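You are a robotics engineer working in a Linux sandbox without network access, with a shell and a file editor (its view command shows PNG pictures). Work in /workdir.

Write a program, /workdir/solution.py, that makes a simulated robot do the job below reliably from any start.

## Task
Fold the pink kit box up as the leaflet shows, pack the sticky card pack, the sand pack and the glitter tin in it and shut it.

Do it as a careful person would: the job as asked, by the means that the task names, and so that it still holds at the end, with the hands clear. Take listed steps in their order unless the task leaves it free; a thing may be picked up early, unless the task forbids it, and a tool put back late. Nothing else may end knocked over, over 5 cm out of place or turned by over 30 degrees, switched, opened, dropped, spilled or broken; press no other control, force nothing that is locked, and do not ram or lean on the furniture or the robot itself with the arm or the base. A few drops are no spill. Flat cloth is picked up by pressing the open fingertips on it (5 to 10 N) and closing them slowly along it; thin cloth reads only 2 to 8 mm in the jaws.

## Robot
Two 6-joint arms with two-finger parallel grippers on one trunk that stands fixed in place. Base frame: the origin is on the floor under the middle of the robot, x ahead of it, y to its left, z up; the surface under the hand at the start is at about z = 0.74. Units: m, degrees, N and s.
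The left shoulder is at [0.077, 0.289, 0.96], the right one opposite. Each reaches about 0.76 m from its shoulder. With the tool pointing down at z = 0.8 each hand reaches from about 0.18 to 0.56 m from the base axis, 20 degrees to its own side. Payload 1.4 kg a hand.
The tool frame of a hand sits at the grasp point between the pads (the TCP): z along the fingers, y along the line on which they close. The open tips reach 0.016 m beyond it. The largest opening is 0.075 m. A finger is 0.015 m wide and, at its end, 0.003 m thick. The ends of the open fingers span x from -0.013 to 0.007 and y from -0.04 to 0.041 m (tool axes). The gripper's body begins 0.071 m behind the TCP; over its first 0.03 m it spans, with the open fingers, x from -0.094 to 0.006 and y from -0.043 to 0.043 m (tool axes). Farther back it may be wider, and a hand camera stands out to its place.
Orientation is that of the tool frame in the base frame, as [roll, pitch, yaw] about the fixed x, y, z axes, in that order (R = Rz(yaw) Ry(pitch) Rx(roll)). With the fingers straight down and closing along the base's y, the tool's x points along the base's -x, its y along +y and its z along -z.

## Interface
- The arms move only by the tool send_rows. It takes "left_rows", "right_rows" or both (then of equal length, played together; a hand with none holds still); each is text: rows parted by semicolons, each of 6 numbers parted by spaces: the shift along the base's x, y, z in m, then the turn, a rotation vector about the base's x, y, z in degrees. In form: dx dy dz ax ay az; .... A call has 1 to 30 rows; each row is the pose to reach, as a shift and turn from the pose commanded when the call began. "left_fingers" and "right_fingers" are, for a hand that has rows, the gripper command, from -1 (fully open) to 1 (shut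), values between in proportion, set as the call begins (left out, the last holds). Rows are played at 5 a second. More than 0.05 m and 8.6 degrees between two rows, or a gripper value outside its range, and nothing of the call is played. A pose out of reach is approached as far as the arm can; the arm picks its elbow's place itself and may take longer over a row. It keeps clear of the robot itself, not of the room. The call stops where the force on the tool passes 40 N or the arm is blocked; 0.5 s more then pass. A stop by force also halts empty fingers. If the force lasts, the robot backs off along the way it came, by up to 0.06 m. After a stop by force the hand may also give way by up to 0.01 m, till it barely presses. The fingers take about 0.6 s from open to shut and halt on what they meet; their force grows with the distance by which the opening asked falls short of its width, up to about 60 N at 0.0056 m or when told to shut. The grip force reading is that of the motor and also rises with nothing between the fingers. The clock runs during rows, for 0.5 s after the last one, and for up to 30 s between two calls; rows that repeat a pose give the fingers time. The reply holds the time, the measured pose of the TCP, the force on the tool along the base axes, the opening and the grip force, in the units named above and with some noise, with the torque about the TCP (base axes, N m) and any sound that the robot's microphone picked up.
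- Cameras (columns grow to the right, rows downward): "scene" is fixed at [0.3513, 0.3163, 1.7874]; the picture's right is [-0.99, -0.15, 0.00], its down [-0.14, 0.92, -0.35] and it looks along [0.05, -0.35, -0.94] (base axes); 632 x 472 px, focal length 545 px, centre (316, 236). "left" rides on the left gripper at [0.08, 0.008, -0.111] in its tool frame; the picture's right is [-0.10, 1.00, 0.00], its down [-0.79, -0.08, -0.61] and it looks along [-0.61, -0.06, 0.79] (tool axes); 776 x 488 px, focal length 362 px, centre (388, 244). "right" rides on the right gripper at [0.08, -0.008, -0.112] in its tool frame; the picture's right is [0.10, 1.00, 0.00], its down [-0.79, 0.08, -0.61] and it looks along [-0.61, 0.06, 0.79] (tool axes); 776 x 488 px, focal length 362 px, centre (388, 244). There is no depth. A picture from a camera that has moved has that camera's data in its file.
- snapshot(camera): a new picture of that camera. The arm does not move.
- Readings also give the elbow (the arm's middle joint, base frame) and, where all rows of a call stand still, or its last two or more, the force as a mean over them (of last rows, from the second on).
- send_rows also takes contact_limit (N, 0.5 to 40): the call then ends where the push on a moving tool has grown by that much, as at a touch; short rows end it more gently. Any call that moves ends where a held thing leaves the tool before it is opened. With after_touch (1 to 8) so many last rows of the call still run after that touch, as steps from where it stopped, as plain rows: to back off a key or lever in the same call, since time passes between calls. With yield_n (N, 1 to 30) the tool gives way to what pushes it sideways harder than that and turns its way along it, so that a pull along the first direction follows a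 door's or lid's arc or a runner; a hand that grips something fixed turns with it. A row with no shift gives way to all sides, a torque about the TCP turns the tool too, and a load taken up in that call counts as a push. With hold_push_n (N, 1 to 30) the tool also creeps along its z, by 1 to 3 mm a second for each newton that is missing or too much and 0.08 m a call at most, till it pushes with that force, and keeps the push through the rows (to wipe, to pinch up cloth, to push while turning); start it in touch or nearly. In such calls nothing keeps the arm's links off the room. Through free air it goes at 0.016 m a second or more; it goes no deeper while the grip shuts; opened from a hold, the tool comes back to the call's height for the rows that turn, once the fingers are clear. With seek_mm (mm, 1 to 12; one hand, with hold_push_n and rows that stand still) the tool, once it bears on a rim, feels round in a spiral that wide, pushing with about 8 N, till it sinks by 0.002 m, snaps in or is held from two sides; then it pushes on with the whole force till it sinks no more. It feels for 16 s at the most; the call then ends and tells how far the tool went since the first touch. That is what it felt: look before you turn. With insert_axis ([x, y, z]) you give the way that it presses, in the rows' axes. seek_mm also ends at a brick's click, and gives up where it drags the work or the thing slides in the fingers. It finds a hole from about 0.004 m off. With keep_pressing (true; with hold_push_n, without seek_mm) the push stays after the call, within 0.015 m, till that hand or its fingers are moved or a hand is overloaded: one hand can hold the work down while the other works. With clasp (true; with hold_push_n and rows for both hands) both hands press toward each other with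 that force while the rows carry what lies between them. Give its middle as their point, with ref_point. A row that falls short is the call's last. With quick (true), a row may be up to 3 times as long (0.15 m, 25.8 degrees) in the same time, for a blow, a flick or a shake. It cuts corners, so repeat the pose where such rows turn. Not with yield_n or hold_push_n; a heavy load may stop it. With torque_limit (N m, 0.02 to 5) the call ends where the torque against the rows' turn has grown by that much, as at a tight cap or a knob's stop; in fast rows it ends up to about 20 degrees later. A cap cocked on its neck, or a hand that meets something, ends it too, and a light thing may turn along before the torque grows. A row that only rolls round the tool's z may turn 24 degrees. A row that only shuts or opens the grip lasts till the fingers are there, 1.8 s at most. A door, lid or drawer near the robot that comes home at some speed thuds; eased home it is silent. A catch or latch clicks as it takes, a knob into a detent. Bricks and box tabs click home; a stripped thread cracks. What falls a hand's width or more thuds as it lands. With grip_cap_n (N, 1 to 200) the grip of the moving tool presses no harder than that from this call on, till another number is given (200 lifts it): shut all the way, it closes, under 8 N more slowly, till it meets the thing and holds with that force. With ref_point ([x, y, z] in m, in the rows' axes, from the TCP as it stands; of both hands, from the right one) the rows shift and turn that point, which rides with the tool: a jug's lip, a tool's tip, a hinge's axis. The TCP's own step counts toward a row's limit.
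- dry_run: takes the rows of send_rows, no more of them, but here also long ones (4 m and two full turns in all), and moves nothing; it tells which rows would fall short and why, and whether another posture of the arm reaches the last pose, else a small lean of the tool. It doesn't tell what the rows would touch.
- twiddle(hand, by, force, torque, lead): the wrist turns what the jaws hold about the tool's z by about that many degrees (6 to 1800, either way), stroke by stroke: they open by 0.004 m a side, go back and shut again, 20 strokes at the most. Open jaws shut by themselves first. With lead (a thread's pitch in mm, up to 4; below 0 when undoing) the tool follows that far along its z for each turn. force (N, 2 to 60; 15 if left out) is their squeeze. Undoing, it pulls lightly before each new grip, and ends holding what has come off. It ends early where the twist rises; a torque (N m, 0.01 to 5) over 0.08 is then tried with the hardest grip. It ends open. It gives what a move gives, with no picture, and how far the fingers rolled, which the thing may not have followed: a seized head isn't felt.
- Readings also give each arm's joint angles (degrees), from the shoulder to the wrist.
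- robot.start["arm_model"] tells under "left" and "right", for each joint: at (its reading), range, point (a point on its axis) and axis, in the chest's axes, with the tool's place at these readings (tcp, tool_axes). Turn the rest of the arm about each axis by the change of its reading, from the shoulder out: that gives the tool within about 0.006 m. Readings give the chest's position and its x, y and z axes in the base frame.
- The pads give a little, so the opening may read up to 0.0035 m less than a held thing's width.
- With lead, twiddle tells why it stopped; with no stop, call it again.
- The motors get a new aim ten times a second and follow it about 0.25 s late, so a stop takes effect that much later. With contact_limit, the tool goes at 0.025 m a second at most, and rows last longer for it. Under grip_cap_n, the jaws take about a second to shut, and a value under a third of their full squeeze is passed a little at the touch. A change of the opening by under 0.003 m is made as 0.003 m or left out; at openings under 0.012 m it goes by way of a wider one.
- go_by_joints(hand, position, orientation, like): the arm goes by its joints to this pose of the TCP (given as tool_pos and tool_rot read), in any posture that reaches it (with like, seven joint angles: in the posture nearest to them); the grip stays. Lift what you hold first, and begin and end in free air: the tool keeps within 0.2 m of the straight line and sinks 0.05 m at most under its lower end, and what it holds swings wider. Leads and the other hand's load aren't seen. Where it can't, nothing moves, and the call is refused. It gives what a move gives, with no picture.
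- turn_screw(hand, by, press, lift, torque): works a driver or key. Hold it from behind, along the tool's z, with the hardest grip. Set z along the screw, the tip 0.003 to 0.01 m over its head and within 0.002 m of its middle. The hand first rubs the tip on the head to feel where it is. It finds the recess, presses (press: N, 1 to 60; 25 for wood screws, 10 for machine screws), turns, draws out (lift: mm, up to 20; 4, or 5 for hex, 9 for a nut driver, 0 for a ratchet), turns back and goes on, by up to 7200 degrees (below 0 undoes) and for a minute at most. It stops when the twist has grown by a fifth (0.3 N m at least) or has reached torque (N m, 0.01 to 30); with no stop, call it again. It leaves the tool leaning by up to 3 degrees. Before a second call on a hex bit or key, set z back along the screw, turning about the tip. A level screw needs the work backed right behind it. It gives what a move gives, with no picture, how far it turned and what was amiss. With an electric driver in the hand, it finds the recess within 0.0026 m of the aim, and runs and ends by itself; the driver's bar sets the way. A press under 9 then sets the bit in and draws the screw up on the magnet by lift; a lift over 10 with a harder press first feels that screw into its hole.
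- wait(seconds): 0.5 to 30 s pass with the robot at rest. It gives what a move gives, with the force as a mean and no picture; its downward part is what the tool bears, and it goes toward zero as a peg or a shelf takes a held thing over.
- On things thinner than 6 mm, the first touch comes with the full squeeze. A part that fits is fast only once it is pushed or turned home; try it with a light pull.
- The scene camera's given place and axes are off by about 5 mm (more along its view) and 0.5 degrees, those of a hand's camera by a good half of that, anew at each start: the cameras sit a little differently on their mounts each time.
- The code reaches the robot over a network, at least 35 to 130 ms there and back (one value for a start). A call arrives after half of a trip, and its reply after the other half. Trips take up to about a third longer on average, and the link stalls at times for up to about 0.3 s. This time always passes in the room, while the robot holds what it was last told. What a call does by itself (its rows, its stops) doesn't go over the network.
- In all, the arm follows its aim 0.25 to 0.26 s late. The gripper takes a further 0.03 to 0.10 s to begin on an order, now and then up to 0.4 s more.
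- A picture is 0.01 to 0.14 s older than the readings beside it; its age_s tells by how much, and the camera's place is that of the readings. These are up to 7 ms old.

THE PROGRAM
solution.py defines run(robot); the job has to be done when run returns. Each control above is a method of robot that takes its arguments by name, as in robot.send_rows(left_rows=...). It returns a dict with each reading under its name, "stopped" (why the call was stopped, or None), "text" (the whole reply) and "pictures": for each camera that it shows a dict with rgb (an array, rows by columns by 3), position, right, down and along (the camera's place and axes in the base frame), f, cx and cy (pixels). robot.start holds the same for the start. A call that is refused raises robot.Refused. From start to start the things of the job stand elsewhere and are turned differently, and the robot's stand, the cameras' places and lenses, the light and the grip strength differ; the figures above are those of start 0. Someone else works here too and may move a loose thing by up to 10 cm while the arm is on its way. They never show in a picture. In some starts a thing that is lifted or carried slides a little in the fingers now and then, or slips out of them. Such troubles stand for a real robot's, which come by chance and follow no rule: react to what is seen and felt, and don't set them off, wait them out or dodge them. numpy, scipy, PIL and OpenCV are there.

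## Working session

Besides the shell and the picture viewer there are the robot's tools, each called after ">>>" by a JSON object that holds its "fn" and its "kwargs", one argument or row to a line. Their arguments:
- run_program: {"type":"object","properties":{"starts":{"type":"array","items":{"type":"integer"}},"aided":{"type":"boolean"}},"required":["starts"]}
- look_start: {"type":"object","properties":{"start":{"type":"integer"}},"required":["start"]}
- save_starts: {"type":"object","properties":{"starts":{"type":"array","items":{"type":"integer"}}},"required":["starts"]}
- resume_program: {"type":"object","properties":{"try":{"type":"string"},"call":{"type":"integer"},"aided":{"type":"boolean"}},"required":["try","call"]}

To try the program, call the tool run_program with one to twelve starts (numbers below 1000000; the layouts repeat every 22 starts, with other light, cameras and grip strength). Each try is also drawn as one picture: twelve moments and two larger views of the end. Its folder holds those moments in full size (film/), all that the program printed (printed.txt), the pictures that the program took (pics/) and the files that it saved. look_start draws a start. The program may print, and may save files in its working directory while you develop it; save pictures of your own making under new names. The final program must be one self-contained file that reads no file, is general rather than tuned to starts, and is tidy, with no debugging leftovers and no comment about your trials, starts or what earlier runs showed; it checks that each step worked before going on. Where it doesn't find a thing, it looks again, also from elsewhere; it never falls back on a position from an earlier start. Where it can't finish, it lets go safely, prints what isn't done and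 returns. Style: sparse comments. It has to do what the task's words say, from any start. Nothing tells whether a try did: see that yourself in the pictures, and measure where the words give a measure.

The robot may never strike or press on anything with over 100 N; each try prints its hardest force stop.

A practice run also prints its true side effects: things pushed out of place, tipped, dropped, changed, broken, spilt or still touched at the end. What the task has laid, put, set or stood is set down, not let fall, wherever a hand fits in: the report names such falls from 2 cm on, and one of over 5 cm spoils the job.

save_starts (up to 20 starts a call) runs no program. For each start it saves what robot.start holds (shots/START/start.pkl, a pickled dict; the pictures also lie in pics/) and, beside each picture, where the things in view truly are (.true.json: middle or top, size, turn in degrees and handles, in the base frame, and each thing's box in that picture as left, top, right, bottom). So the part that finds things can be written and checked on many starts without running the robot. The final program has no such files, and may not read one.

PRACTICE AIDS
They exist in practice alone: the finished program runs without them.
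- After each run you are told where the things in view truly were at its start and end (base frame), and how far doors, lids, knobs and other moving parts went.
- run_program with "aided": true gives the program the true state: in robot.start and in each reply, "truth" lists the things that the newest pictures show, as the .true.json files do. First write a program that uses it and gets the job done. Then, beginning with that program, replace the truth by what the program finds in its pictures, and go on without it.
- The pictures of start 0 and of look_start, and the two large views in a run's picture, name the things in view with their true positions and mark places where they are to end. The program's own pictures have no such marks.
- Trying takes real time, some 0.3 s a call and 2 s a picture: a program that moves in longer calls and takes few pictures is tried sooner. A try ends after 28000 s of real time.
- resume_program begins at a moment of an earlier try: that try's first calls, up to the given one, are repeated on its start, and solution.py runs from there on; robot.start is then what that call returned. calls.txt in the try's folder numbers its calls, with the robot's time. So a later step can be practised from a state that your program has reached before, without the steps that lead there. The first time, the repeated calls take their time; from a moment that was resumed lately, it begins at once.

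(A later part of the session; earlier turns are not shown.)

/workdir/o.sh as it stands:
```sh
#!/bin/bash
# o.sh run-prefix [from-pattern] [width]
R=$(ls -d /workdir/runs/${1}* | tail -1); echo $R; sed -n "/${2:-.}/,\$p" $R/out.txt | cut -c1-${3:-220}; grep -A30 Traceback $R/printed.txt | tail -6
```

```bash
cd /workdir && cat src/h_pack.py; cat dev.py; cat tmp/x1.py; cat sm.py
```

```text
# Where the items wait while the box is folded, and their places in it: x and y in mm, and their turn.
WAITING = [(.3, .39), (.41, .38), (.33, .5), (.44, .49), (.34, -.45), (.45, -.46), (.33, -.56)]
SLOTS = {SAND: (40, 6, 90), CARDS: (-25, -16, 0), TIN: (-26, 38, 0)}


def holding(place, spin, lean, tilt=0):
    """The fingers round an item that lies at x, y, its yaw and its floor."""
    x, y, yaw, floor = place
    return Aim([x, y, floor + .0045 + .003 * abs(sin(lean)) + .028 * abs(sin(tilt))],
               rot_z(yaw + spin) @ rot_x(tilt) @ rot_y(lean) @ frame(-UP, X))


def item_balls(name, place):
    """Balls of the item's height that fill it."""
    length, width, height = ITEMS[name][0]
    reach = np.subtract([length, width], height) / (2.8 if name == TIN else 2)
    points = np.array(list(product(np.linspace(-1, 1, 6) * reach[0], np.linspace(-1, 1, 4) * reach[1], [height / 2])))
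    return points @ rot_z(place[2]).T / 1000 + [*place[:2], place[3]]


class Job(Folder):
    """Moves the items, and takes the steps in their order."""

    def spot(self, name, view, centre, reach):
        """Looks for an item on the table and in the box."""
        for floor in (TABLE, TABLE + CARD / 1000):
            found = search_item(view, name, np.array(centre), reach, floor)
            if found:
                inside = np.all(abs(self.box.local(np.r_[found[:2], floor])[:2]) < (76, 69))
                self.items[name] = (*found, TABLE + inside * CARD / 1000)
                self.link.far = max(FAR, *[place[0] + .06 for place in self.items.values()])
                return True
        return False

    def peer(self, at, arms):
        """A hand's picture of a place on the table."""
        target, options = np.r_[at[:2], TABLE], []
        for arm, distance, tilt, azimuth, roll in product(arms, (.24, .3), (0, 15, 30), (0, -60, 60, 180), (0, -50, 50, -100, 100)):
            aim = watching(arm.hand, target, distance, leaning(arm.hand, target, tilt, azimuth, roll))
            ease = arm.ease([aim], 75, self.other(arm).body(), 0)
            if ease > 0:
                room_left = np.min(self.box.distance(arm.posed(aim, 75)[1]) - RADII)
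                options.append((min(ease, 12, 400 * room_left) - tilt / 8 - 30 * distance - abs(roll) / 40, arm, aim))
        if not options:
            raise Failed('no hand can look there')
        _, arm, aim = best(options)
        self.go(arm, aim, 75)
        arm.settle()
        return self.sight.view(arm)

    def nearest(self, at):
        return self.left if at[1] > -.05 else self.right

    def locate(self, name):
        """Finds an item, from close by if it was seen before, else from all sides; ends with a close look."""
        for _ in range(2):
            if name in self.items:
                at = self.items.pop(name)
                if self.spot(name, self.peer(at, [self.nearest(at)]), at[:2], .12) and norm(np.subtract(self.items[name], at)[:2]) < .06:
                    return
            if name not in self.items:
                self.search(name)
        if name not in self.items:
            raise Failed('the %s isn\'t seen' % name)

    def search(self, name):
        for arm in self.arms:
            self.go(arm, self.aside(arm))
        if self.spot(name, self.sight.view(), (.44, 0), (.26, .56)):
            return
        for at in product((.35, .52), (.3, 0, -.3, .48, -.5)):
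            with suppress(Failed):
                view = self.peer(at, [self.nearest(at)])
                self.go(view.arm, self.aside(view.arm))
                if self.spot(name, view, at, .16):
                    return

    def clearance(self, name, points, radii):
        """How far these balls keep from the box and the other items."""
        gaps = [np.min(cdist(points, item_balls(other, place)) - radii[:, None]) - .009
                for other, place in self.items.items() if other != name]
        return min(gaps + [np.min(self.box.distance(points) - radii) if self.angle('left side') > 30 else 1])

    def item_route(self, name, arm, grasp, goal):
        """Places that carry the item to its goal as low as it can go, with their merit."""
        start, found = np.array(self.items[name]), (-np.inf, None)
        vias = [(start + goal)[:2] / 2] + [self.box.at((x, y, 0))[:2] for x, y in product((145, -145), (30, 120))]
        for via, pace in product(vias, (1, .4, 2.5)):
            legs = np.cumsum([0, norm(via - start[:2]), norm(goal[:2] - via)])
            merit, route = -15 * legs[2], []
            for t in np.linspace(0, 1, int(legs[2] / .025 + abs(goal[2] - start[2]) / 20) + 3):
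                place = np.array([*(np.interp(t * legs[2], legs, each) for each in zip(start, via, goal)),
                                  start[2] + (goal[2] - start[2]) * t ** pace, TABLE])
                for lift in (.03, .062, .1, .14, .18, None):
                    if lift is None or merit - 100 * lift < found[0]:
                        break
                    aim = holding(place + [0, 0, 0, lift], *grasp)
                    if arm.ease([aim], ITEMS[name][0][1], least=0) > 0 and self.clearance(
                            name, np.vstack([arm.posed(aim, ITEMS[name][0][1])[1], item_balls(name, place + [0, 0, 0, lift])]),
                            np.r_[RADII, [.009] * 24]) > .009:
                        route.append(place + [0, 0, 0, lift])
                        break
                if not route or norm(route[-1][:3] - place[:3]) > 0:
                    break
            else:
                route = np.array(route)
                route[:, 3] = np.max([np.r_[route[1:, 3], 0], route[:, 3], np.r_[0, route[:-1, 3]]], 0)
                found = best([found, (merit - 100 * (route[:, 3].max() - TABLE), route)])
        return found

    def transfer_plan(self, name, goals):
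        """The best hand, grasp and route that take the item to one of the goals."""
        place, width = self.items[name], ITEMS[name][0][1]
        options = []
        for arm, spin, lean, tilt in product(
                self.arms, range(0, 360, 30 if name == TIN else 180), (0, 12, 24, 36, 48, -12), (0, 10, -10)):
            pick = holding(place, spin, lean, tilt)
            ease = min(arm.ease([pick, pick.lifted(35)], width + 18, least=0), 12)
            if ease <= 0:
                continue
            ease = min(ease, 8 + 1000 * self.clearance(name, arm.posed(pick, width + 14)[1], RADII))
            for merit, (x, y, yaw, floor) in goals:
                for change in np.arange(-270, 271, 30) if yaw is None else (yaw - place[2]) % 180 + np.array([-360, -180, 0, 180]):
                    goal = np.array([x, y, place[2] + change, floor])
                    put = holding(goal, spin, lean)
                    value = merit - abs(lean) / 8 - abs(tilt) / 2 - abs(change) / 50
                    if abs(change) <= 270 and (end := arm.ease([put, put.lifted(60)], width, least=0)) > 0:
                        end = min(end, 8 + 1000 * self.clearance(name, arm.posed(put, width + 7)[1], RADII))
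                        options.append((value + min(ease, end), arm, (spin, lean), tilt, goal))
        for _, arm, grasp, tilt, goal in ranked(options)[:12]:
            route = self.item_route(name, arm, grasp, goal)[1]
            if route is not None:
                return arm, grasp, tilt, goal, route
        return None

    def transfer(self, name, arm, grasp, tilt, goal, route):
        width, place = ITEMS[name][0][1], self.items[name]
        self.rest(self.other(arm))
        self.go(arm, holding(route[0], *grasp, tilt).lifted(15), min(75, width + 24))
        arm.settle()
        if self.spot(name, self.sight.view(arm), place[:2], .12):
            seen = np.array(self.items[name])
            seen[2] = place[2] + (name != TIN) * wrap(2 * (seen[2] - place[2])) / 2
            if norm((seen - place)[:2]) > .02 or abs(seen[2] - place[2]) > 12:
                raise Failed('the %s has been moved' % name)
            place = seen
        elif place[3] == TABLE:
            raise Failed('the %s has gone from its place' % name)
        pick = holding(place, *grasp, tilt)
        arm.move(pick.lifted(26), grip=min(75, width + 18))
        arm.settle()
        arm.move(pick, step=.012)
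        arm.grip(0, grip_cap_n=14)
        self.pinch(arm, width - 6, width + 5)
        try:
            arm.move(pick.lifted(15), *[holding(each, *grasp) for each in route], step=.03, holding=True)
        finally:
            self.items[name] = (*arm.where()[:2], goal[2], goal[3])
        put = holding(goal, *grasp)
        arm.settle()
        arm.move(put.lifted(8), step=.015, holding=True)
        arm.settle()
        arm.move(put.lifted(-1), step=.004)
        arm.grip(width + 7, grip_cap_n=200)
        arm.move(put.lifted(60))
        self.items[name] = tuple(goal)

    def in_the_way(self):
        return [name for name in ITEMS if name not in self.items
                or ZONE[0, 1] - .06 < self.items[name][1] < ZONE[1, 1] + .06]

    def park(self, name):
        here, others = self.items[name][:2], [place[:2] for other, place in self.items.items() if other != name]
        plan = self.transfer_plan(name, [
            (-15 * norm(np.subtract(at, here)), (*at, None, TABLE)) for at in WAITING
            if at[1] * here[1] > -.02 and all(norm(np.subtract(at, each)) > .105 for each in others)])
        if plan is None:
            return self.draw(name)
        self.transfer(name, *plan)

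    def draw(self, name):
        """Slides an item that no hand can grip towards the middle of a hand's reach, under a fingertip."""
        x, y, yaw, floor = self.items[name]
        arm, top = self.nearest((x, y)), np.array([x, y, floor + ITEMS[name][0][2] / 1000])
        way = unit([.42 - x, .36 * SIDE[arm.hand] - y, 0])
        ease, axes = self.dragging(arm, [top, top + way * .09], (0, -50, 50, -100, 100))
        if ease < -4 or floor > TABLE:
            raise Failed('no hand can take the %s' % name)
        self.go(arm, Aim(top, axes).lifted(50), 0)
        start = self.land(arm, Aim(top, axes))
        arm.move(start.pressing(6), start.moved(way * .09, 3 * way - 6 * UP), start.moved(way * .09), step=.012)
        arm.move(arm.aim.lifted(50))
        self.items[name] = (*(top + way * .07)[:2], yaw, floor)

    def clear_table(self):
        name = self.in_the_way()[0]
        self.locate(name)
        if name in self.in_the_way():
            self.park(name)

    def unpacked(self):
        def packed(name):
            corners = self.box.local(footprint(name, *self.items[name][:3]))[:, :2]
            return np.all(corners > (-69, -52)) and np.all(corners < (69, 66))
        return [name for name in SLOTS if name not in self.items or not packed(name)]

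    def pack(self):
        name = self.unpacked()[0]
        self.bring(MIDDLE)
        self.locate(name)
        x, y, yaw = SLOTS[name]
        plan = self.transfer_plan(name, [(0, (*self.box.at((x, y, 0))[:2], None if name == TIN else self.box.yaw() + yaw,
                                              TABLE + CARD / 1000))])
        if plan is None:
            return self.park(name)
        self.transfer(name, *plan)
        self.inspect()
        self.locate(name)

    def steps(self):
        """Each step: what it does, what is left of it, and how many tries it has."""
        return [
            ('put the items out of the way', self.clear_table, self.in_the_way, 9),
            ('fold the sides', self.fold_sides, self.open_sides, 9),
            ('fold the ears', self.fold_ears, self.open_ears, 9),
            ('roll the front wall in', self.fold_front, lambda: not self.front_locked(), 4),
            ('press its tabs home', self.press_tabs, lambda: not self.tabs_home(), 2),
            ('raise the back wall', self.raise_back, lambda: self.angle('back wall') < 20, 3),
            ('fold the wings', self.fold_wings, self.open_wings, 6),
            ('fold the flap', self.fold_flap, lambda: self.angle('lid flap') < 55, 3),
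            ('pack the items', self.pack, self.unpacked, 9),
            ('shut the lid', self.shut, lambda: not self.tucked(), 3),
            ('press the lid home', self.press_lid, lambda: self.lid_gap() > 2.5, 2)]

    def attempt(self, step):
        try:
            step()
        except Failed:
            self.let_go()
        with suppress(Failed):
            self.inspect()

    def work(self):
        """Gives the steps that aren't done."""
        steps = self.steps()
        for k, (_, step, left, tries) in enumerate(steps):
            for _ in range(tries):
                if left():
                    self.attempt(step)
            if left():
                return [name for name, *_ in steps[k:]]
        return []


def run(robot):
    job = Job(robot)
    left = [name for name, *_ in job.steps()]
    try:
        job.survey()
        left = job.work()
    except (Failed, robot.Refused) as trouble:
        print('Stopped:', trouble)
        with suppress(robot.Refused):
            job.let_go()
    print('Not done: ' + ', '.join(left) if left else 'The box is folded, packed and shut.')
import sys,pickle,time,traceback,os,importlib
sys.path.insert(0,'/workdir')
import kit
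from kit import *
np.set_printoptions(precision=1,suppress=True,linewidth=250)
class S: quiet=False;tries=[];verbose=False;fails=0;most=4;n=0;truth={};shown={};job=None;off=np.zeros(3);out=None;t=0;pics=[];finds=0;stop=None;last=None
def log(*a): print(*a,file=S.out,flush=True)
def short(n): return ''.join(w[0] for w in n.split())
def I(v): return '['+' '.join('%d'%round(x) for x in v)+']'
def caller():
    return '>'.join('%s:%d'%(f.name,f.lineno) if k==0 else f.name for k,f in enumerate([f for f in traceback.extract_stack()[::-1] if f.filename.endswith('kit.py') and f.name not in('play','move','follow','together','heard','attempt','work','run','wait')][:2]))
def changes():
    s=''
    for n,t in S.truth.items():
        if 'now' in t: v=np.array([t['now']]);tol=2
        elif n=='pink kit box' or n in ITEMS: v=np.r_[np.array(t['centre'])*1000,t['yaw'],t['tilt']];tol=2.5
        else: continue
        if n not in S.shown or abs(wrap(v-S.shown[n])).max()>=tol:
            if n in S.shown or len(v)>1 or abs(v[0])>2: s+=' %s=%s'%(short(n) if n!='pink kit box' else 'BOX','%d'%round(v[0]) if len(v)==1 else I(v))
            S.shown[n]=v
    return s
class Tap:
    def __init__(s,r): s.r=r;s.Refused=r.Refused;s.start=r.start
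    def __getattr__(s,name):
        def call(**kw):
            r=getattr(s.r,name)(**kw);S.n+=1
            if r.get('truth'):
                S.fresh={t['name'].replace('pink kit box ',''):t for t in r['truth']};S.truth.update(S.fresh)
            if name=='snapshot': S.pic=r['pictures'][kw['camera']];return r
            S.t=r['time'];S.last=(name,[h for h in SIDE if h+'_rows' in kw],r);return r
        return call
def heard(self,reply,f=Link.heard):
    f(self,reply);name,hands,r=S.last;j=S.job;who=caller();ch=changes();s=''
    for a in j.arms:
        if a.hand in hands and j.box:
            s+=' %s e%s F%s g%.1f'%(a.hand[0].upper(),I(j.box.R.T@(a.where()-a.aim.p)*1000),I(j.box.R.T@a.force()),a.gap())
            if norm(a.where()-a.aim.p)>.012: s+=' q%s miss%s'%(I(a.joints()),a.joints()-a.wanted)
    if hands and (d:=apart(j.left.body(),j.right.body()))<.004: s+=' APART %.0f'%(d*1000)
    x=(' STOP '+r['stopped'].replace('; the commanded pose is now the measured one','').replace('stopped in ','')[:80] if r.get('stopped') else '')+(' HEARD %s'%r['heard'] if r.get('heard') else '')+''.join(' SHORT '+l for l in r['text'].split('\n') if 'short by' in l)
    big=any(a.hand in hands and j.box and (norm(a.where()-a.aim.p)>.008 and not who.startswith('go:') or norm(a.force()-a.aim.force)>17) for a in j.arms)
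    if x and S.quiet: log("#%d"%S.n,who+x)
    if S.quiet: return
    if ch or x or big or S.verbose and not who.startswith(('go:','settle')): log('#%d'%S.n,who+s+ch+x)
Link.heard=heard
def view(self,arm=None,f=Sight.view):
    v=f(self,arm);v.n=S.n;v.robot=np.vstack([a.body() for a in self.arms]);v.meta={k:x for k,x in S.pic.items() if k!='rgb'};return v
Sight.view=view
def pack_view(v): return dict(n=v.n,cam=v.arm.hand if v.arm else 'scene',given=v.given,robot=v.robot,balance=v.balance,meta=v.meta,q=v.q)
def err(box):
    t=S.truth.get('pink kit box')
    if not t: return ''
    return 'err%s %.0f'%(I(box.R.T@(box.centre-t['centre']-S.off)*[1000,1000,0])[:-3]+']',wrap(box.yaw()-t['yaw']))+''.join(' %s%+.0f'%(short(n),box.angles[n]-t['now']) for n,t in S.fresh.items() if n in box.angles and 'now' in t and abs(box.angles[n]-t['now'])>4)
def find(self,guess,views,otherwise,fast,moved,f=Sight.find):
    t0=time.time();pv=[pack_view(v) for v in views];box=f(guess,views,otherwise,fast,moved);changed=set().union(*otherwise)
    pickle.dump(dict(guess=guess,views=pv,otherwise=list(otherwise),fast=set(fast),moved=moved,truth=dict(S.truth),fresh=list(getattr(S,'fresh',[])),off=S.off,box=box),open('find_%d.pkl'%S.n,'wb'))
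    if box is None: log('#%d LOOK FAILED'%S.n,caller());return box
    log('#%d look'%S.n,''.join(p['cam'][0] for p in pv),'%.2f'%share(box,views),'moved%s %.1f'%(I(guess.local(box.centre)[:2]),wrap(box.yaw()-guess.yaw())),err(box),*['%s=%.0f'%(short(n),box.angles[n]) for n in changed if not S.truth],'%.1fs'%(time.time()-t0) if time.time()-t0>2 else '',changes());return box
Sight.find=find
def learn(self,v,f=Sight.learn):
    pv=pack_view(v);g=self.camera(v.arm,v.q,self.state);b=self.blank(self.state);ok=f(self,v)
    pickle.dump(dict(guess=b,views=[pv],truth=dict(S.truth)),open('learn_%d.pkl'%S.n,'wb'))
    log('#%d learn'%S.n,pv['cam'],ok,'%.2f'%share(b,[v]),(v.position-g[0])*1000,turn_of(v.axes@g[1].T),changes());return ok
Sight.learn=learn
def spot(self,name,v,centre,reach,f=Job.spot):
    ok=f(self,name,v,centre,reach);t=S.truth.get(name)
    pickle.dump(dict(name=name,views=[pack_view(v)],centre=centre,reach=reach,box=self.box,truth=dict(S.truth),off=S.off),open('spot_%d.pkl'%S.n,'wb'))
    log('#%d spot'%S.n,short(name),v.arm and v.arm.hand,*([I(np.array(self.items[name])*[1000,1000,1,1000])]+(['err',I((np.array(self.items[name][:2])-t['centre'][:2]-S.off[:2])*1000),'%.0f'%(wrap(2*(self.items[name][2]-t['yaw']))/2)] if t else []) if ok else ['NONE']),changes());return ok
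Job.spot=spot
class Halt(Exception): pass
def save(j):
    j.link.wait(.5);r=j.link.robot;j.link.robot=None;j.__dict__.pop("steps",0)
    pickle.dump((j,{k:getattr(S,k) for k in('n','truth','off','shown')}),open('state_%d.pkl'%S.n,'wb'));j.link.robot=r
def attempt(self,step):
    save(self);log('=== #%d %s  t=%.0f real=%.0f'%(S.n,step.__name__,S.t,time.time()-S.t0),I([*self.box.centre[:2]*1000,self.box.yaw()]))
    if step.__name__==S.stop or S.fails>=S.most or S.tries.count(step.__name__)>=dict(fold_ears=6,fold_sides=6,clear_table=6,pack=6,fold_wings=4).get(step.__name__,2): raise Halt
    S.tries.append(step.__name__)
    def logged():
        try: step()
        except Failed as e:
            log('!!! FAILED',e,'>'.join('%s:%d'%(f.name,f.lineno) for f in traceback.extract_tb(e.__traceback__)[1:]));S.fails+=1;raise
    S.attempt(self,logged)
S.attempt=Job.attempt;Job.attempt=attempt
def main(robot,resume=None,stop=None,then=None):
    S.out=open('out.txt','w');S.t0=time.time();S.stop=stop;tap=Tap(robot)
    try:
        if resume:
            import glob
            j,d=pickle.load(open(glob.glob('/workdir/runs/%s*/state_%d.pkl'%resume)[0],'rb'));j.link.robot=tap;S.job=j
            for k,v in d.items(): setattr(S,k,v)
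            m=re.search(r'=== #%d (\w+)'%resume[1],open(glob.glob('/workdir/runs/%s*/out.txt'%resume[0])[0]).read())
            if m: Job.steps=lambda s,f=Job.steps:f(s)[[x[1].__name__ for x in f(s)].index(m.group(1)):]
            j.link.last=robot.start;j.__dict__.setdefault('otherwise',[]);j.__dict__.setdefault('fast',set());j.link.arms=j.arms;j.link.__dict__.setdefault('far',FAR);[a.__dict__.setdefault('adrift',False) for a in j.arms]
        else:
            j=S.job=Job(tap);j.survey();t=S.truth.get('pink kit box')
            if t: S.off=(j.box.centre-t['centre'])*[1,1,0];log('gauge',S.off*1000,j.box.yaw()-t['yaw'])
            for a in j.arms: log(a.hand,a.error[:14],a.error[20:])
        log('LEFT',then(j) if then else j.work())
    except Halt: log('halted')
    except Exception: log(traceback.format_exc())
    log('END t=%.0f real=%.0f calls=%d'%(S.t,time.time()-S.t0,S.n),' '.join('%s=%.0f'%(short(n),t['now']) for n,t in S.truth.items() if 'now' in t))
def front(tag=''):
    t=S.truth;a=S.job.left
    log('   ',tag,*['%s=%.1f'%(short(n),t[n]['now']) for n in('front wall','wall top','inner wall','left front ear','right front ear')],'grip %.0f'%S.job.link.last['left_gripper_force'])
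import dev
from dev import *
def st(j,arm,tag):
    w=j.box.local(arm.where());log('  ',tag,'tip',w,'aim',j.box.local(arm.aim.p),'F',j.box.R.T@arm.force(),'ls %.1f rs %.1f'%(S.truth['left side']['now'],S.truth['right side']['now']),'tilt %.1f'%S.truth['pink kit box']['tilt'])
def then(self):
    ease,(grip,hold_at,hold_axes)=self.lever_plan(self.box);log(ease,grip[1:],grip.arm.hand,hold_at)
    arm, holder, s = grip.arm, self.other(grip.arm), grip.s
    def edge(point, tilt=8, force=ZERO): return on_edge(self.box, s, grip.camera, grip.lean, point, tilt, force)
    self.reach(holder, lambda: self.box.aim(hold_at, hold_axes).lifted(50), 0)
    held = self.land(holder, self.box.aim(hold_at, hold_axes)).pressing(18)
    holder.move(held)
    for variant in 'AB':
        log(variant)
        self.reach(arm, lambda: edge((128 * s, 0, 60)), 75)
        landed = self.land(arm, edge((128 * s, 0, -1.2)));st(self,arm,'landed %s'%self.box.local(landed.p))
        self.sight.view(arm)
        down=0 if variant=='A' else 3
        if variant=='A':
            arm.move(landed.lifted(-.3).moved(self.box.R[:, 0] * s * -.015), step=.003);st(self,arm,'in')
        else:
            for f in (2,4,6,8,10):
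                arm.move(landed.moved(self.box.R[:, 0] * s * -.007,-self.box.R[:, 0]*s*f-UP*2), step=.003);st(self,arm,'in %d'%f)
        self.sight.view(arm)
        touch = np.array([self.box.local(arm.where())[0], 0, self.box.local(landed.p)[2]])
        arm.take_aim(edge(touch, force=-3 * s * X if variant=='A' else -10*s*X-2*UP))
        def lifting(angle, push=8):
            along, across = np.array([s * cos(angle), 0, sin(angle)]), np.array([-s * sin(angle), 0, cos(angle)])
            aim = edge(touch + (along - s * X) * 197.5, np.interp(angle, [12, 26], [8, 4]), across * min(1, angle / 20) - along * push)
            return aim, held.moved(force=held.force - .4 * aim.force * [1, 1, 0])
        for a in (0,.6,1.2,2,3.2,4.6,7,10):
            self.link.together(arm, holder, [lifting(a)]);st(self,arm,'lift %.1f'%a)
            if a in (0,2): self.sight.view(arm)
        self.link.together(arm, holder, [lifting(5), lifting(4, 0), (edge(touch + (20 * s, 0, 35)), held)], step=.015)
import sys,glob,re
for R in sorted(sum((glob.glob('/workdir/runs/%s*'%p) for p in sys.argv[1:]),[])):
    try: lines=open(R+'/out.txt').read().split('\n')
    except OSError: continue
    print('##',R.split('/')[-1]);cur=None;out=[]
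    def flush():
        if cur: out.append('%s %s%s'%(cur['h'],' '.join('%s=%s'%(k,v[-1] if max(v)-v[-1]<12 else '%d>%d'%(max(v),v[-1])) for k,v in cur['a'].items() if max(map(abs,v))>12),''.join(cur['x'])))
    for l in lines:
        if m:=re.match(r'=== #(\d+) (\w+)',l): flush();cur=dict(h='#%s %s'%(m[1],m[2].replace('fold_','').replace('clear_table','clr')),a={},x=[]);continue
        if cur is None: cur=dict(h='',a={},x=[])
        n=l.split(' ')[0]
        for k,v in re.findall(r' ([a-z]+)=(-?\d+)\b',l):
            if n[:1]=='#' and k not in('t','real','calls'): cur['a'].setdefault(k,[]).append(int(v))
        if 'HEARD' in l: cur['x'].append(' ('+re.sub(r"[^a-z ]",'',l.split('HEARD')[1])[:28].strip()+')')
        if 'STOP' in l: cur['x'].append('\n    %s %s STOP%s'%(n,l.split(' ')[1],l.split('STOP')[1][:70]))
        if 'SHORT' in l: cur['x'].append('\n    %s SHORT %s'%(n,l.split('(row')[-1][:90]))
        if 'APART' in l and int(re.search(r'APART (-?\d+)',l)[1])<-3: cur['x'].append(' %s APART%s'%(n,re.search(r'APART (-?\d+)',l)[1]))
        if l.startswith('!!!'): cur['x'].append('\n    '+re.sub(r'stopped in row.*measured one','stop',l)[:150]+'\n   ')
        if 'LOOK FAILED' in l or 'NONE' in l or ' learn ' in l and 'False' in l: cur['x'].append(' [%s]'%' '.join(l.split(' ')[:5])[:32])
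        if m:=re.search(r'look (\w+) ([\d.]+) .*err\[(-?\d+) (-?\d+)\] (-?\d+)((?: [a-z]+[+-]\d+)*)',l):
            big=[w for w in m[6].split() if abs(int(re.search(r'[+-]\d+',w)[0]))>9]
            if max(abs(int(m[3])),abs(int(m[4])))>6 or abs(int(m[5]))>3 or big: cur['x'].append(' [%s %s err %s %s %s %s]'%(n,m[1],m[3],m[4],m[5],' '.join(big)))
        if l.startswith(('LEFT','END','halted','Trace')) or 'Error' in l: flush();cur=None;out.append(l[:170])
    flush();print(' | '.join(o for o in out if o.strip()))
```

```bash
cd /workdir && ./o.sh 080_start10 "=== #158" 230 | head -70; echo; ./o.sh 076 . 200 | head -60
```

```text
/workdir/runs/080_start10
=== #158 fold_sides  t=248 real=200 [398 -47 68]
#160 look l 0.85 moved[-1 4] -0.4 err[-1 2] -1  
#168 look rl 0.91 moved[0 -1] 1.0 err[0 2] 0  
#175 lever:1612>fold_sides L e[-1 0 1] F[-2 0 -18] g0.0 R e[28 -5 -2] F[-2 -1 5] g75.0 q[26 30 98 44 84 47] miss[ 0.6  0.  -0.1 -5.2 -3.   2.2]
!!! FAILED the fingertip slid off the blank's edge fold_sides:1638>lever:1617
#179 grip:383>let_go L e[-5 -10 7] F[-1 0 -9] g21.8 q[29 44 98 20 86 58] miss[-0.1 -0.1 -0.6 -1.3 -1.5  0.5]
#188 look slr 0.82 moved[2 0] -0.3 err[1 0] -0  
=== #189 fold_sides  t=297 real=246 [396 -44 69]
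#191 look l 0.86 moved[-1 1] -0.3 err[-1 2] -0  
#199 look rl 0.91 moved[1 -1] 0.8 err[0 0] 0  
#206 lever:1612>fold_sides L e[0 0 0] F[-2 0 -16] g0.0 R e[26 -8 -3] F[0 0 10] g75.0 q[26 30 97 44 84 46] miss[ 0.3 -0.2  0.4 -5.8 -3.1  1.7]
!!! FAILED the fingertip slid off the blank's edge fold_sides:1638>lever:1617
#210 grip:383>let_go L e[-6 -10 7] F[0 0 -8] g21.8 q[29 43 99 19 87 58] miss[-0.  -0.2 -0.6 -1.1 -1.2  0.5] BOX=[395 -45 742 69 0]
#219 look slr 0.82 moved[2 1] 0.0 err[0 0] -1  
=== #220 fold_sides  t=348 real=289 [395 -42 69]
#222 look l 0.90 moved[0 1] -0.5 err[0 1] -1  
#229 look rl 0.92 moved[1 0] 1.1 err[0 1] 0  
#236 lever:1612>fold_sides L e[-1 1 -1] F[-2 1 -12] g0.0 R e[26 -8 -1] F[0 1 4] g75.0 q[26 31 97 45 84 46] miss[ 0.3 -0.2 -0.  -5.2 -2.8  1.8]
!!! FAILED the fingertip slid off the blank's edge fold_sides:1638>lever:1617
#240 grip:383>let_go L e[-8 -9 6] F[2 2 -3] g21.8 q[29 43 99 19 86 58] miss[ 0.1 -0.1 -0.4 -1.6 -1.5  0.6]
#241 let_go:1307 L e[-4 -3 0] F[2 2 4] g21.9 BOX=[394 -42 742 70 0]
#249 look slr 0.81 moved[1 0] -0.2 err[0 0] -0  
=== #250 fold_sides  t=396 real=331 [395 -40 70]
#252 look l 0.83 moved[-1 2] -0.3 err[-1 2] -0  
#260 look rl 0.92 moved[0 -1] 0.7 err[1 1] 0  
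#264 land:1278>lever R e[-1 0 6] F[1 2 -18] g75.0
#267 lever:1612>fold_sides L e[-2 0 1] F[-2 0 -19] g0.0 R e[21 -7 -1] F[1 0 1] g75.0 q[27 31 96 46 85 46] miss[ 0.4 -0.  -0.2 -4.3 -1.9  1.9] ls=9
!!! FAILED the fingertip slid off the blank's edge fold_sides:1638>lever:1617
#271 grip:383>let_go L e[-6 -9 7] F[1 1 -6] g21.9 q[29 43 100 19 87 58] miss[ 0.1 -0.3 -0.5 -1.2 -1.   0.5]
#280 look slr 0.81 moved[3 1] 0.1 err[1 0] -0 ls-4  
=== #281 fold_sides  t=446 real=374 [394 -37 71]
halted
END t=446 real=374 calls=281 lbe=-0 ls=9 bw=-0 llw=-1 l=-0 lfe=-0 fw=0 rbe=0 rs=0 wt=-0 rlw=0 rfe=0 iw=-0 lf=-0

/workdir/runs/076_start10
13.309555090239224 (-1, 1, 0, 0) right [93.   0.   1.2]
#160 look l 0.92 moved[-2 5] -0.3 err[0 1] -1  
A
#167 look r 0.89 moved[-1 0] 1.0 err[1 2] 0  
   landed [-128.    -0.     0.4] tip [-129.5    0.6    0.1] aim [-128.    -0.    -4.7] F [ 1.   0.2 -8. ] ls -0.0 rs -0.0 tilt 0.0
#173  R e[-14 2 1] F[4 0 1] g75.0 q[23 37 110 29 86 42] miss[-0.2 -0.2  0.4  1.6  1.9 -0.7]
   in tip [-126.6    1.7    0.6] aim [-113.    -0.     0.1] F [4.1 0.2 0.6] ls -0.0 rs -0.0 tilt 0.0
   lift 0.0 tip [-121.6    2.6    1.7] aim [-126.6   -0.     0.4] F [ 5.4 -1.5 -5.3] ls -0.0 rs -0.0 tilt 0.0
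   lift 0.6 tip [-120.3    2.6    4. ] aim [-126.6    0.     2.4] F [ 5.3 -1.5 -5. ] ls -0.0 rs 0.4 tilt 0.0
   lift 1.2 tip [-120.6    2.4    5.7] aim [-126.5   -0.     4.5] F [ 5.4 -1.6 -2.4] ls 0.0 rs 1.0 tilt 1.0
#179  L e[0 0 0] F[-3 0 -19] g0.0 R e[6 2 1] F[6 -1 -4] g75.0 BOX=[395 -48 744 69 2]
   lift 2.0 tip [-120.5    1.8    8.4] aim [-126.5    0.     7.3] F [ 5.6 -1.1 -4.3] ls 0.0 rs 1.8 tilt 2.0
#181  L e[0 0 0] F[-3 0 -19] g0.0 R e[6 2 1] F[6 -1 -5] g75.0 rs=3
   lift 3.2 tip [-120.5    1.9   12.7] aim [-126.3    0.    11.4] F [ 5.8 -0.9 -5.4] ls 0.3 rs 2.9 tilt 3.0
#182  L e[0 0 0] F[-3 0 -19] g0.0 R e[6 2 1] F[6 -1 -6] g75.0 BOX=[395 -48 747 69 4]
   lift 4.6 tip [-120.2    1.7   17.2] aim [-125.9    0.    16.2] F [ 6.  -0.6 -6.3] ls 0.7 rs 4.1 tilt 4.0
#183  L e[0 0 0] F[-3 0 -19] g0.0 R e[6 2 0] F[6 -1 -1] g75.0 BOX=[395 -48 750 69 6] bw=2 rs=6
   lift 7.0 tip [-119.5    1.9   24.8] aim [-125.1   -0.    24.4] F [ 5.9 -1.  -1.4] ls 1.4 rs 6.4 tilt 6.0
#184  L e[0 0 0] F[-3 0 -19] g0.0 R e[6 2 1] F[6 -1 -3] g75.0 BOX=[396 -48 754 69 9] ls=2 rs=9
   lift 10.0 tip [-117.8    1.5   35.5] aim [-123.6   -0.    34.7] F [ 6.1 -0.7 -3. ] ls 2.3 rs 9.2 tilt 9.0
#185  L e[0 0 0] F[0 0 -19] g0.0 R e[4 0 -2] F[-2 -1 2] g75.0 BOX=[395 -49 742 69 0] bw=0 rs=0
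B
#187 look r 0.89 moved[2 -3] -0.4 err[3 -1] -0  
#191 land:1273 R e[-2 0 6] F[1 2 -17] g74.8
   landed [-128.     0.     1.1] tip [-129.8    0.1    0.8] aim [-128.     0.    -4.7] F [  1.5   1.7 -17.2] ls 1.2 rs -0.0 tilt 0.0
   in 2 tip [-122.2   -0.1    1.2] aim [-121.     0.     1.1] F [ 1.5 -0.5 -4. ] ls 1.0 rs -0.0 tilt 0.0
   in 4 tip [-122.7   -0.1    1.4] aim [-121.     0.     1.1] F [ 4.  -0.1 -4.6] ls 0.8 rs -0.0 tilt 0.0
   in 6 tip [-122.5    0.7    1.8] aim [-121.     0.     1.1] F [ 5.7 -0.6 -4.9] ls 0.8 rs -0.0 tilt 0.0
   in 8 tip [-122.7    0.9    1.9] aim [-121.     0.     1.1] F [ 7.7 -0.8 -4.4] ls 0.8 rs 0.0 tilt 0.0
   in 10 tip [-123.     1.2    2.3] aim [-121.     0.     1.1] F [ 9.8 -0.9 -5.2] ls 0.8 rs 0.1 tilt 0.0
   lift 0.0 tip [-122.4    0.6    2.6] aim [-123.     0.     1.1] F [ 6.7 -0.8 -7.3] ls 0.8 rs 0.1 tilt 0.0
   lift 0.6 tip [-122.6    0.5    4.2] aim [-123.    -0.     3.2] F [ 6.9 -0.7 -5.4] ls 0.8 rs 0.6 tilt 1.0
   lift 1.2 tip [-122.6    0.5    5.9] aim [-123.     0.     5.3] F [ 7.  -0.8 -3.7] ls 0.8 rs 1.0 tilt 1.0
   lift 2.0 tip [-122.5   -0.1    7.2] aim [-122.9    0.     8. ] F [ 6.9 -0.5 -2.5] ls 0.8 rs 1.5 tilt 1.0
#205  L e[0 0 0] F[-3 1 -15] g0.0 R e[1 0 -2] F[7 -1 2] g75.0 BOX=[395 -48 745 69 3] rs=2
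   lift 3.2 tip [-122.     0.3   10.5] aim [-122.7    0.    12.1] F [ 6.6 -1.   1.7] ls 0.8 rs 2.5 tilt 3.0
   lift 4.6 tip [-121.6    0.2   15.1] aim [-122.4   -0.    17. ] F [ 6.6 -0.6 -1.9] ls 0.8 rs 3.8 tilt 4.0
#207  L e[0 0 0] F[-3 1 -15] g0.0 R e[0 0 -1] F[7 0 -3] g75.0 BOX=[396 -48 750 69 6] rs=6
   lift 7.0 tip [-121.1    0.2   24.1] aim [-121.5    0.    25.2] F [ 7.1 -0.3 -3.2] ls 1.2 rs 6.4 tilt 6.0
#208  L e[0 0 0] F[-3 1 -15] g0.0 R e[0 0 -1] F[7 0 -3] g75.0 BOX=[396 -48 754 69 9] bw=3 rs=9
   lift 10.0 tip [-119.6   -0.3   34.3] aim [-120.    -0.    35.4] F [ 7.3 -0.  -3.5] ls 2.1 rs 9.1 tilt 9.0
#209  L e[1 0 0] F[0 1 -15] g0.0 R e[2 -3 0] F[0 1 -4] g75.0 BOX=[395 -49 742 69 0] bw=0 rs=0
LEFT None
END t=295 real=73 calls=209 lbe=-0 ls=1 bw=-0 llw=0 l=-0 lfe=-0 fw=1 rbe=0 rs=-0 wt=-0 rlw=1 rfe=0 iw=-0 lf=-0
```

```bash
cd /workdir && ./o.sh 080_start0 "=== #181" 230 | head -60; ./o.sh 080_start5 "fold_sides" 230 | head -40; ./o.sh 080_start17 "fold_sides" 230 | head -50; ls runs | tail -8
```

```text
/workdir/runs/080_start0
=== #181 fold_sides  t=279 real=240 [364 -82 -53]
#183 look l 0.89 moved[-1 -1] -0.0 err[-1 1] 0  
#187 land:1278>lever L e[-1 -4 9] F[1 0 -5] g0.0
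#191 look rl 0.90 moved[2 -2] 0.6 err[0 0] -0  
#198 lever:1612>fold_sides L e[-2 -4 2] F[4 1 -19] g0.0 R e[-16 -4 -4] F[-2 0 0] g75.0 q[24 30 97 43 80 -8] miss[ 0.5  0.3  0.2  1.2 -3.3  1.4]
!!! FAILED the fingertip slid off the blank's edge fold_sides:1638>lever:1617
#202 grip:383>let_go L e[3 -5 8] F[-1 0 -5] g21.8 BOX=[366 -75 742 -53 1]
#203 let_go:1307 L e[4 2 -3] F[-2 -1 1] g22.0 ls=3
#211 look slr 0.92 moved[-7 3] -1.7 err[0 1] 0  
=== #212 fold_sides  t=321 real=279 [360 -78 -54]
#214 look l 0.87 moved[0 0] -0.1 err[-1 1] -0  
#218 land:1278>lever L e[2 -3 9] F[0 -2 -7] g0.0
#222 look rl 0.80 moved[0 1] 0.3 err[0 2] -1  
#227 lever:1603>fold_sides R e[-5 -1 1] F[-5 0 -3] g75.0 BOX=[366 -72 744 -54 2]
#229 lever:1612>fold_sides L e[-4 -1 1] F[4 0 -20] g0.0 R e[-5 -2 -3] F[-6 -1 3] g75.0 BOX=[361 -65 771 -54 22] ls=22 llw=10 rs=22
#231 lever:1615>fold_sides L e[-4 -1 1] F[2 0 -18] g0.0 R e[2 0 -1] F[-1 0 2] g75.0 BOX=[364 -70 747 -54 4] ls=4 llw=2 rs=9
#232 lever:1618>fold_sides R e[4 0 -4] F[0 0 9] g75.0 BOX=[359 -65 772 -55 24] ls=24 llw=10 rs=28
#233 lever:1621>fold_sides R e[12 0 -8] F[-1 0 13] g2.2 q[9 46 79 63 49 -21] miss[-0.1 -0.8  0.9 -2.4  3.5  1.9]
#235 grip:383>pinch R e[12 0 -9] F[-1 0 13] g2.1 q[9 46 79 63 49 -21] miss[-0.2 -0.9  1.  -2.5  3.5  2. ]
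#236 lever:1625>fold_sides L e[2 1 -5] F[0 0 3] g0.0 BOX=[346 -50 788 -56 26] ls=12 llw=2 rs=19
#238 lever:1629>fold_sides R e[-14 -9 14] F[2 6 -27] g2.0 q[24 35 103 33 82 -8] miss[-0.1 -1.6 -0.5  4.  -3.5  0.6] BOX=[347 -67 741 -53 0] rs=83
#239 overfold:1497>stroke R e[14 -10 11] F[-108 -18 242] g2.0 q[36 34 106 27 108 -1] miss[-15.8 -21.5   9.8  -3.7 -43.2 -14.4] BOX=[358 -76 741 -53 0] rs=109 STOP row 8 (right hand): the force on the tool passed its limit at 40 N 
!!! FAILED stopped in row 8 (right hand): the force on the tool passed its limit at 40 N (the readings are from after the stop); the commanded pose is now the measured one fold_sides:1639>stroke:1511>overfold:1497>move:368>play:44
#241 grip:383>let_go R e[-5 -5 -4] F[-1 0 10] g24.0 BOX=[340 -49 741 -58 0] rs=58
#242 let_go:1307 R e[-7 -6 -7] F[-1 0 17] g23.9
#248 look slr 0.94 moved[-34 -7] -4.2 err[1 2] 0 rs-5  
=== #249 fold_sides  t=381 real=349 [335 -54 -58]
#251 look r 0.92 moved[-3 -1] 0.2 err[-1 1] 0 rs-6  
#256 grip:383>pinch R e[-2 1 0] F[-1 0 -2] g2.0 rs=50
#257 take:1494>stroke R e[-6 -2 1] F[1 1 -1] g2.0 BOX=[330 -44 742 -56 1] rs=86
#258 carry:1465>stroke R e[0 -2 1] F[-1 1 -3] g2.0 BOX=[332 -86 749 -73 5] rs=83
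#259 settle:380>carry R e[0 0 0] F[0 1 -5] g2.0 BOX=[335 -85 749 -74 5]
#260 carry:1468>stroke R e[0 -1 1] F[0 0 4] g2.0 BOX=[334 -85 742 -75 0] rs=87
#261 overfold:1497>stroke R e[-1 1 3] F[0 1 -3] g3.2 rfe=-12 rs=146 rbe=-12
#262 overfold:1498>stroke rfe=-32 rs=150 rbe=-32
#263 overfold:1499>stroke R e[4 -2 1] F[-1 1 0] g2.0 BOX=[336 -92 742 -75 0] rfe=-13 rs=90 rbe=-13
#264 carry:1465>stroke R e[-1 0 0] F[0 0 -2] g2.0 BOX=[375 -83 749 -134 4] rs=83
#267 carry:1468>stroke R e[5 -1 0] F[-1 0 2] g2.1 BOX=[371 -87 742 -135 0] rs=89
#269 grip:383>release R e[2 1 -2] F[0 -1 6] g26.0 rs=85
#274 look slr 0.95 moved[2 -3] -0.7 err[-2 0] -1  
=== #275 fold_sides  t=420 real=399 [367 -89 -136]
#277 look l 0.93 moved[0 0] 0.4 err[-2 -1] -0  
#280 scoop:1477>take L e[1 -4 1] F[2 3 -3] g25.9 BOX=[369 -93 742 -135 0]
#281 scoop:1478>take L e[3 -2 7] F[2 3 -5] g2.2 BOX=[367 -99 741 -134 0] ls=31
#282 grip:383>pinch L e[3 -2 7] F[2 3 -5] g2.1
#283 scoop:1481>take L e[1 2 7] F[1 1 -4] g1.9 BOX=[374 -99 741 -134 0] ls=46
#284 release:1292>scoop L e[2 2 8] F[1 2 -5] g1.9
#285 grip:383>release L e[2 0 4] F[1 1 -4] g29.9 ls=44
#288 look l 0.92 moved[8 5] 0.9 err[-4 -5] -0 ls+5  
#293 grip:383>pinch L e[2 0 3] F[1 2 -4] g2.0 ls=48
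#294 take:1494>stroke L e[8 2 3] F[-1 2 -5] g2.0 BOX=[370 -104 742 -135 0] ls=86
#295 carry:1465>stroke L e[-2 3 1] F[0 0 -1] g2.0 BOX=[425 -19 748 -178 5] ls=83
#296 settle:380>carry L e[2 2 -1] F[0 -1 2] g2.0 BOX=[421 -15 747 -180 4]
#297 settle:380>carry L e[5 -2 -3] F[-1 0 -2] g2.0 BOX=[417 -12 746 180 3]
#298 carry:1468>stroke L e[5 -1 2] F[-2 1 -4] g2.0 BOX=[418 -14 742 -180 0] ls=87
#299 overfold:1497>stroke L e[0 3 3] F[-1 0 -4] g3.1 BOX=[422 -19 742 180 0] lfe=-15 ls=147 lbe=-15
#300 overfold:1498>stroke lfe=-34 ls=150 lbe=-34
#301 overfold:1499>stroke L e[-9 4 3] F[2 -1 1] g2.0 BOX=[431 -19 742 -180 0] lfe=-14 ls=90 lbe=-14
#302 release:1292>stroke L e[-5 3 3] F[1 0 -3] g2.0 BOX=[427 -18 742 -180 0]
/workdir/runs/080_start5
=== #158 fold_sides  t=250 real=198 [467 81 132]
#160 look r 0.99 moved[3 3] 0.6 err[3 3] 1  
#163 land:1278>lever R e[2 -4 4] F[0 0 -1] g0.0 BOX=[476 85 741 132 0]
#167 look lr 0.92 moved[-2 -5] -0.8 err[1 2] -0  
#174 lever:1612>fold_sides L e[0 2 0] F[-7 -1 -1] g75.0 R e[1 -5 0] F[3 9 -6] g0.0 BOX=[481 80 773 131 25] bw=7 llw=2 rs=5 ls=24
#175 lever:1613>fold_sides fw=2
#176 lever:1615>fold_sides L e[1 0 0] F[-1 0 -3] g75.0 R e[0 -5 0] F[0 10 -5] g0.0 BOX=[477 85 748 131 5] bw=1 rs=1 ls=5
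#177 lever:1618>fold_sides L e[-4 -4 3] F[1 1 3] g75.0 BOX=[485 76 783 131 33] bw=9 rs=4 ls=33
#178 lever:1621>fold_sides L e[-4 -3 2] F[4 0 6] g2.0 BOX=[486 74 786 131 36] llw=5 rs=9 ls=35
#181 lever:1625>fold_sides R e[1 -2 0] F[0 2 1] g0.0 BOX=[488 71 795 130 34] l=2 bw=3 llw=3 ls=20
#183 lever:1629>fold_sides L e[-8 -2 0] F[3 0 5] g2.0 BOX=[481 80 743 131 1] l=0 bw=0 rs=84 ls=17
#184 carry:1465>stroke L e[-2 1 1] F[0 0 1] g2.0 BOX=[438 87 750 60 6] rs=80
#186 settle:380>carry L e[-1 0 0] F[1 0 3] g2.0 BOX=[437 90 750 59 6]
#187 carry:1468>stroke L e[-1 2 0] F[0 -1 5] g2.0 BOX=[436 91 743 59 1] rs=86
#188 overfold:1497>stroke L e[-2 1 1] F[0 -1 -2] g3.6 BOX=[436 88 742 59 0] rbe=-9 rs=144 rfe=-9
#189 overfold:1498>stroke rbe=-29 rs=149 rfe=-28
#190 overfold:1499>stroke L e[4 -1 0] F[-1 0 1] g2.0 BOX=[441 95 743 60 1] rbe=-12 rs=88 rfe=-12
#191 carry:1465>stroke L e[1 2 0] F[0 -1 -3] g2.0 BOX=[433 74 750 119 5] rs=84
#192 settle:380>carry L e[0 -1 0] F[-1 0 0] g2.0 BOX=[437 73 750 120 5]
#194 carry:1468>stroke L e[1 3 1] F[1 -1 5] g2.0 BOX=[435 72 743 120 1] rs=87
#196 grip:383>release L e[0 2 -1] F[1 -1 6] g26.0 rs=84
#201 look slr 0.96 moved[2 0] -0.1 err[0 0] 1  
=== #202 fold_sides  t=336 real=304 [429 71 120]
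#204 look r 0.94 moved[1 3] 0.2 err[1 3] 1  
#208 scoop:1477>take R e[1 3 -1] F[0 -1 0] g26.0 BOX=[435 75 742 120 0]
#209 scoop:1478>take R e[2 1 3] F[0 0 -2] g2.0 BOX=[433 78 742 120 0] ls=34
#211 scoop:1481>take R e[-2 -2 1] F[0 0 0] g2.0 BOX=[440 76 742 119 0] ls=48
#213 grip:383>release R e[0 -2 2] F[1 0 -1] g30.0 ls=44
#216 look r 0.94 moved[2 -7] 0.2 err[1 1] 0  
#222 take:1494>stroke R e[6 -1 1] F[-1 0 -1] g2.0 BOX=[433 83 742 121 0] ls=86
#223 carry:1465>stroke R e[1 -1 2] F[0 -1 -3] g2.0 BOX=[421 -15 749 179 6] ls=82
#226 carry:1468>stroke R e[1 1 3] F[-1 -2 -9] g2.0 BOX=[419 -17 743 180 1] ls=87
#227 overfold:1497>stroke R e[0 -1 1] F[-1 0 -3] g3.4 lbe=-13 ls=146 fw=0 lfe=-13
#228 overfold:1498>stroke lbe=-32 ls=150 lfe=-32
#229 overfold:1499>stroke R e[-5 -2 0] F[2 2 7] g2.0 BOX=[425 -12 742 180 0] lbe=-13 ls=89 lfe=-13
#230 release:1292>stroke R e[-1 -1 0] F[0 0 1] g2.0 BOX=[421 -14 742 180 0]
#231 grip:383>release R e[0 0 2] F[0 -1 -6] g26.0 ls=85
#236 look slr 0.99 moved[-1 0] 0.2 err[-2 0] 0  
=== #237 fold_ears  t=390 real=363 [416 -15 -180]
/workdir/runs/080_start17
=== #170 fold_sides  t=274 real=220 [479 -165 -11]
#172 look l 0.90 moved[-5 2] -0.8 err[-4 3] -1  
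#176 land:1278>drag L e[4 -2 6] F[2 0 -4] g0.0 BOX=[486 -167 742 -12 0]
#180 look rl 0.93 moved[6 -4] 0.9 err[-2 0] 1  
#186 drag:1587>fold_sides L e[3 1 2] F[-3 0 4] g0.0 R e[-1 0 1] F[1 0 0] g0.0 BOX=[395 -116 741 -35 0]
#192 look slr 0.93 moved[20 -6] 7.5 err[1 1] -0  
=== #193 fold_sides  t=310 real=260 [391 -116 -35]
#195 look l 0.88 moved[-1 -2] -0.4 err[0 -1] -1  
#200 lever:1599>fold_sides L e[0 -4 0] F[-1 1 -19] g0.0 BOX=[395 -119 742 -35 0]
#203 look rl 0.86 moved[2 -4] 1.0 err[0 -2] 0  
#210 lever:1612>fold_sides L e[-2 -1 0] F[4 -1 -18] g0.0 R e[0 4 -2] F[-7 -3 2] g75.0 BOX=[388 -113 773 -35 24] ls=24 bw=7 rs=5 llw=2
#212 lever:1615>fold_sides L e[-2 -1 0] F[0 0 -18] g0.0 R e[1 -1 1] F[-2 -1 6] g75.0 BOX=[393 -117 747 -35 4] ls=4 bw=0 rs=1
#213 lever:1618>fold_sides R e[4 2 0] F[-2 0 1] g75.0 BOX=[384 -111 781 -35 31] ls=30 bw=9 rs=4
#214 lever:1621>fold_sides R e[1 6 4] F[-1 -2 0] g2.1 BOX=[382 -109 785 -35 34] ls=34 rs=11 llw=4
#217 lever:1625>fold_sides L e[2 3 -6] F[-2 -3 0] g0.0 BOX=[375 -107 792 -36 32] ls=19 bw=3 l=2
#219 lever:1629>fold_sides R e[-14 -4 5] F[5 8 -19] g2.1 q[16 32 110 16 71 -40] miss[-0.2 -0.7 -0.2  3.1 -2.8  0.1] BOX=[377 -118 741 -34 0] ls=16 bw=0 rs=84 l=0
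#220 carry:1465>stroke R e[1 2 1] F[0 -1 0] g2.1 BOX=[437 -130 747 29 4]
#221 settle:380>carry R e[-5 0 0] F[1 0 0] g2.1 BOX=[433 -135 746 30 3]
#223 carry:1468>stroke R e[-2 1 6] F[2 1 -17] g2.1 BOX=[434 -134 741 30 0] rs=87
#224 overfold:1497>stroke R e[0 2 5] F[8 0 -7] g3.3 BOX=[439 -130 742 31 0] rfe=-16 rs=146 rbe=-16
#225 overfold:1498>stroke rfe=-33 rs=150 rbe=-34
#226 overfold:1499>stroke R e[13 1 3] F[-4 -1 9] g2.1 q[23 60 59 60 66 -103] miss[ 0.  -1.   0.9 -3.  -0.7 -0.1] BOX=[450 -125 741 30 0] rfe=-14 rs=92 rbe=-14
#227 carry:1465>stroke R e[-3 0 -1] F[1 0 -1] g2.1 BOX=[403 -136 745 30 2] rs=85
#228 settle:380>carry R e[0 -1 -1] F[0 0 3] g2.1 BOX=[406 -134 746 30 2]
#230 carry:1468>stroke R e[-1 1 5] F[1 0 -6] g2.1 BOX=[405 -133 741 30 0] rs=88
#237 look slr 0.96 moved[0 -4] -0.0 err[2 -1] -0  
=== #238 fold_sides  t=398 real=369 [402 -134 30]
#240 look r 0.93 moved[-3 1] 0.9 err[-1 0] 1  
#245 grip:383>pinch R e[1 0 0] F[0 0 -3] g2.1 rs=86
#246 take:1494>stroke R e[-2 -2 1] F[1 1 -4] g2.1 BOX=[402 -137 741 31 0]
#247 carry:1465>stroke R e[-2 2 0] F[0 -1 3] g2.1 BOX=[433 -131 749 89 5] rs=83
#248 settle:380>carry R e[0 -1 1] F[1 0 -2] g2.1 BOX=[438 -128 751 91 5]
#250 carry:1468>stroke R e[-1 1 0] F[0 0 -1] g2.1 BOX=[437 -131 742 91 0] rs=88
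#254 go:1234>rest R e[1 0 0] F[-1 0 1] g26.1 llw=1
#257 look slr 0.96 moved[-3 -3] 0.1 err[-2 0] -1  
=== #258 fold_sides  t=427 real=400 [433 -133 90]
#260 look r 0.92 moved[1 1] 0.3 err[-1 1] -1  
#264 scoop:1477>take R e[1 3 0] F[0 -1 0] g26.1 BOX=[438 -126 742 91 0]
#265 scoop:1478>take R e[3 0 4] F[0 0 -3] g2.1 BOX=[438 -122 741 91 0] ls=34 rs=86
#267 scoop:1481>take R e[0 -2 3] F[2 -1 -4] g2.1 BOX=[442 -126 742 91 0] ls=47
#269 grip:383>release R e[0 -1 2] F[3 -2 -5] g30.0 ls=45
#272 look r 0.91 moved[6 -6] 0.7 err[0 -1] 0  
#278 take:1494>stroke R e[8 -2 2] F[-2 -1 -4] g2.1 BOX=[440 -117 742 92 0] ls=86
#279 carry:1465>stroke R e[1 -4 1] F[0 -1 -5] g2.1 BOX=[421 -12 748 180 5] ls=83
#280 settle:380>carry R e[0 -2 1] F[-2 -1 -8] g2.1 BOX=[418 -14 748 -180 4]
#281 settle:380>carry R e[3 0 -1] F[-1 0 -2] g2.1 BOX=[415 -17 747 -179 4]
#282 carry:1468>stroke R e[4 0 0] F[-1 1 2] g2.1 BOX=[415 -17 741 -179 0] ls=87
#283 overfold:1497>stroke R e[0 -2 3] F[-3 -1 -5] g3.3 BOX=[419 -15 742 -179 0] lfe=-17 ls=146 lbe=-17
#284 overfold:1498>stroke lfe=-34 ls=150 lbe=-35
076_start10
077_start17
078_start17
079_start17
080_start0
080_start10
080_start17
080_start5
```

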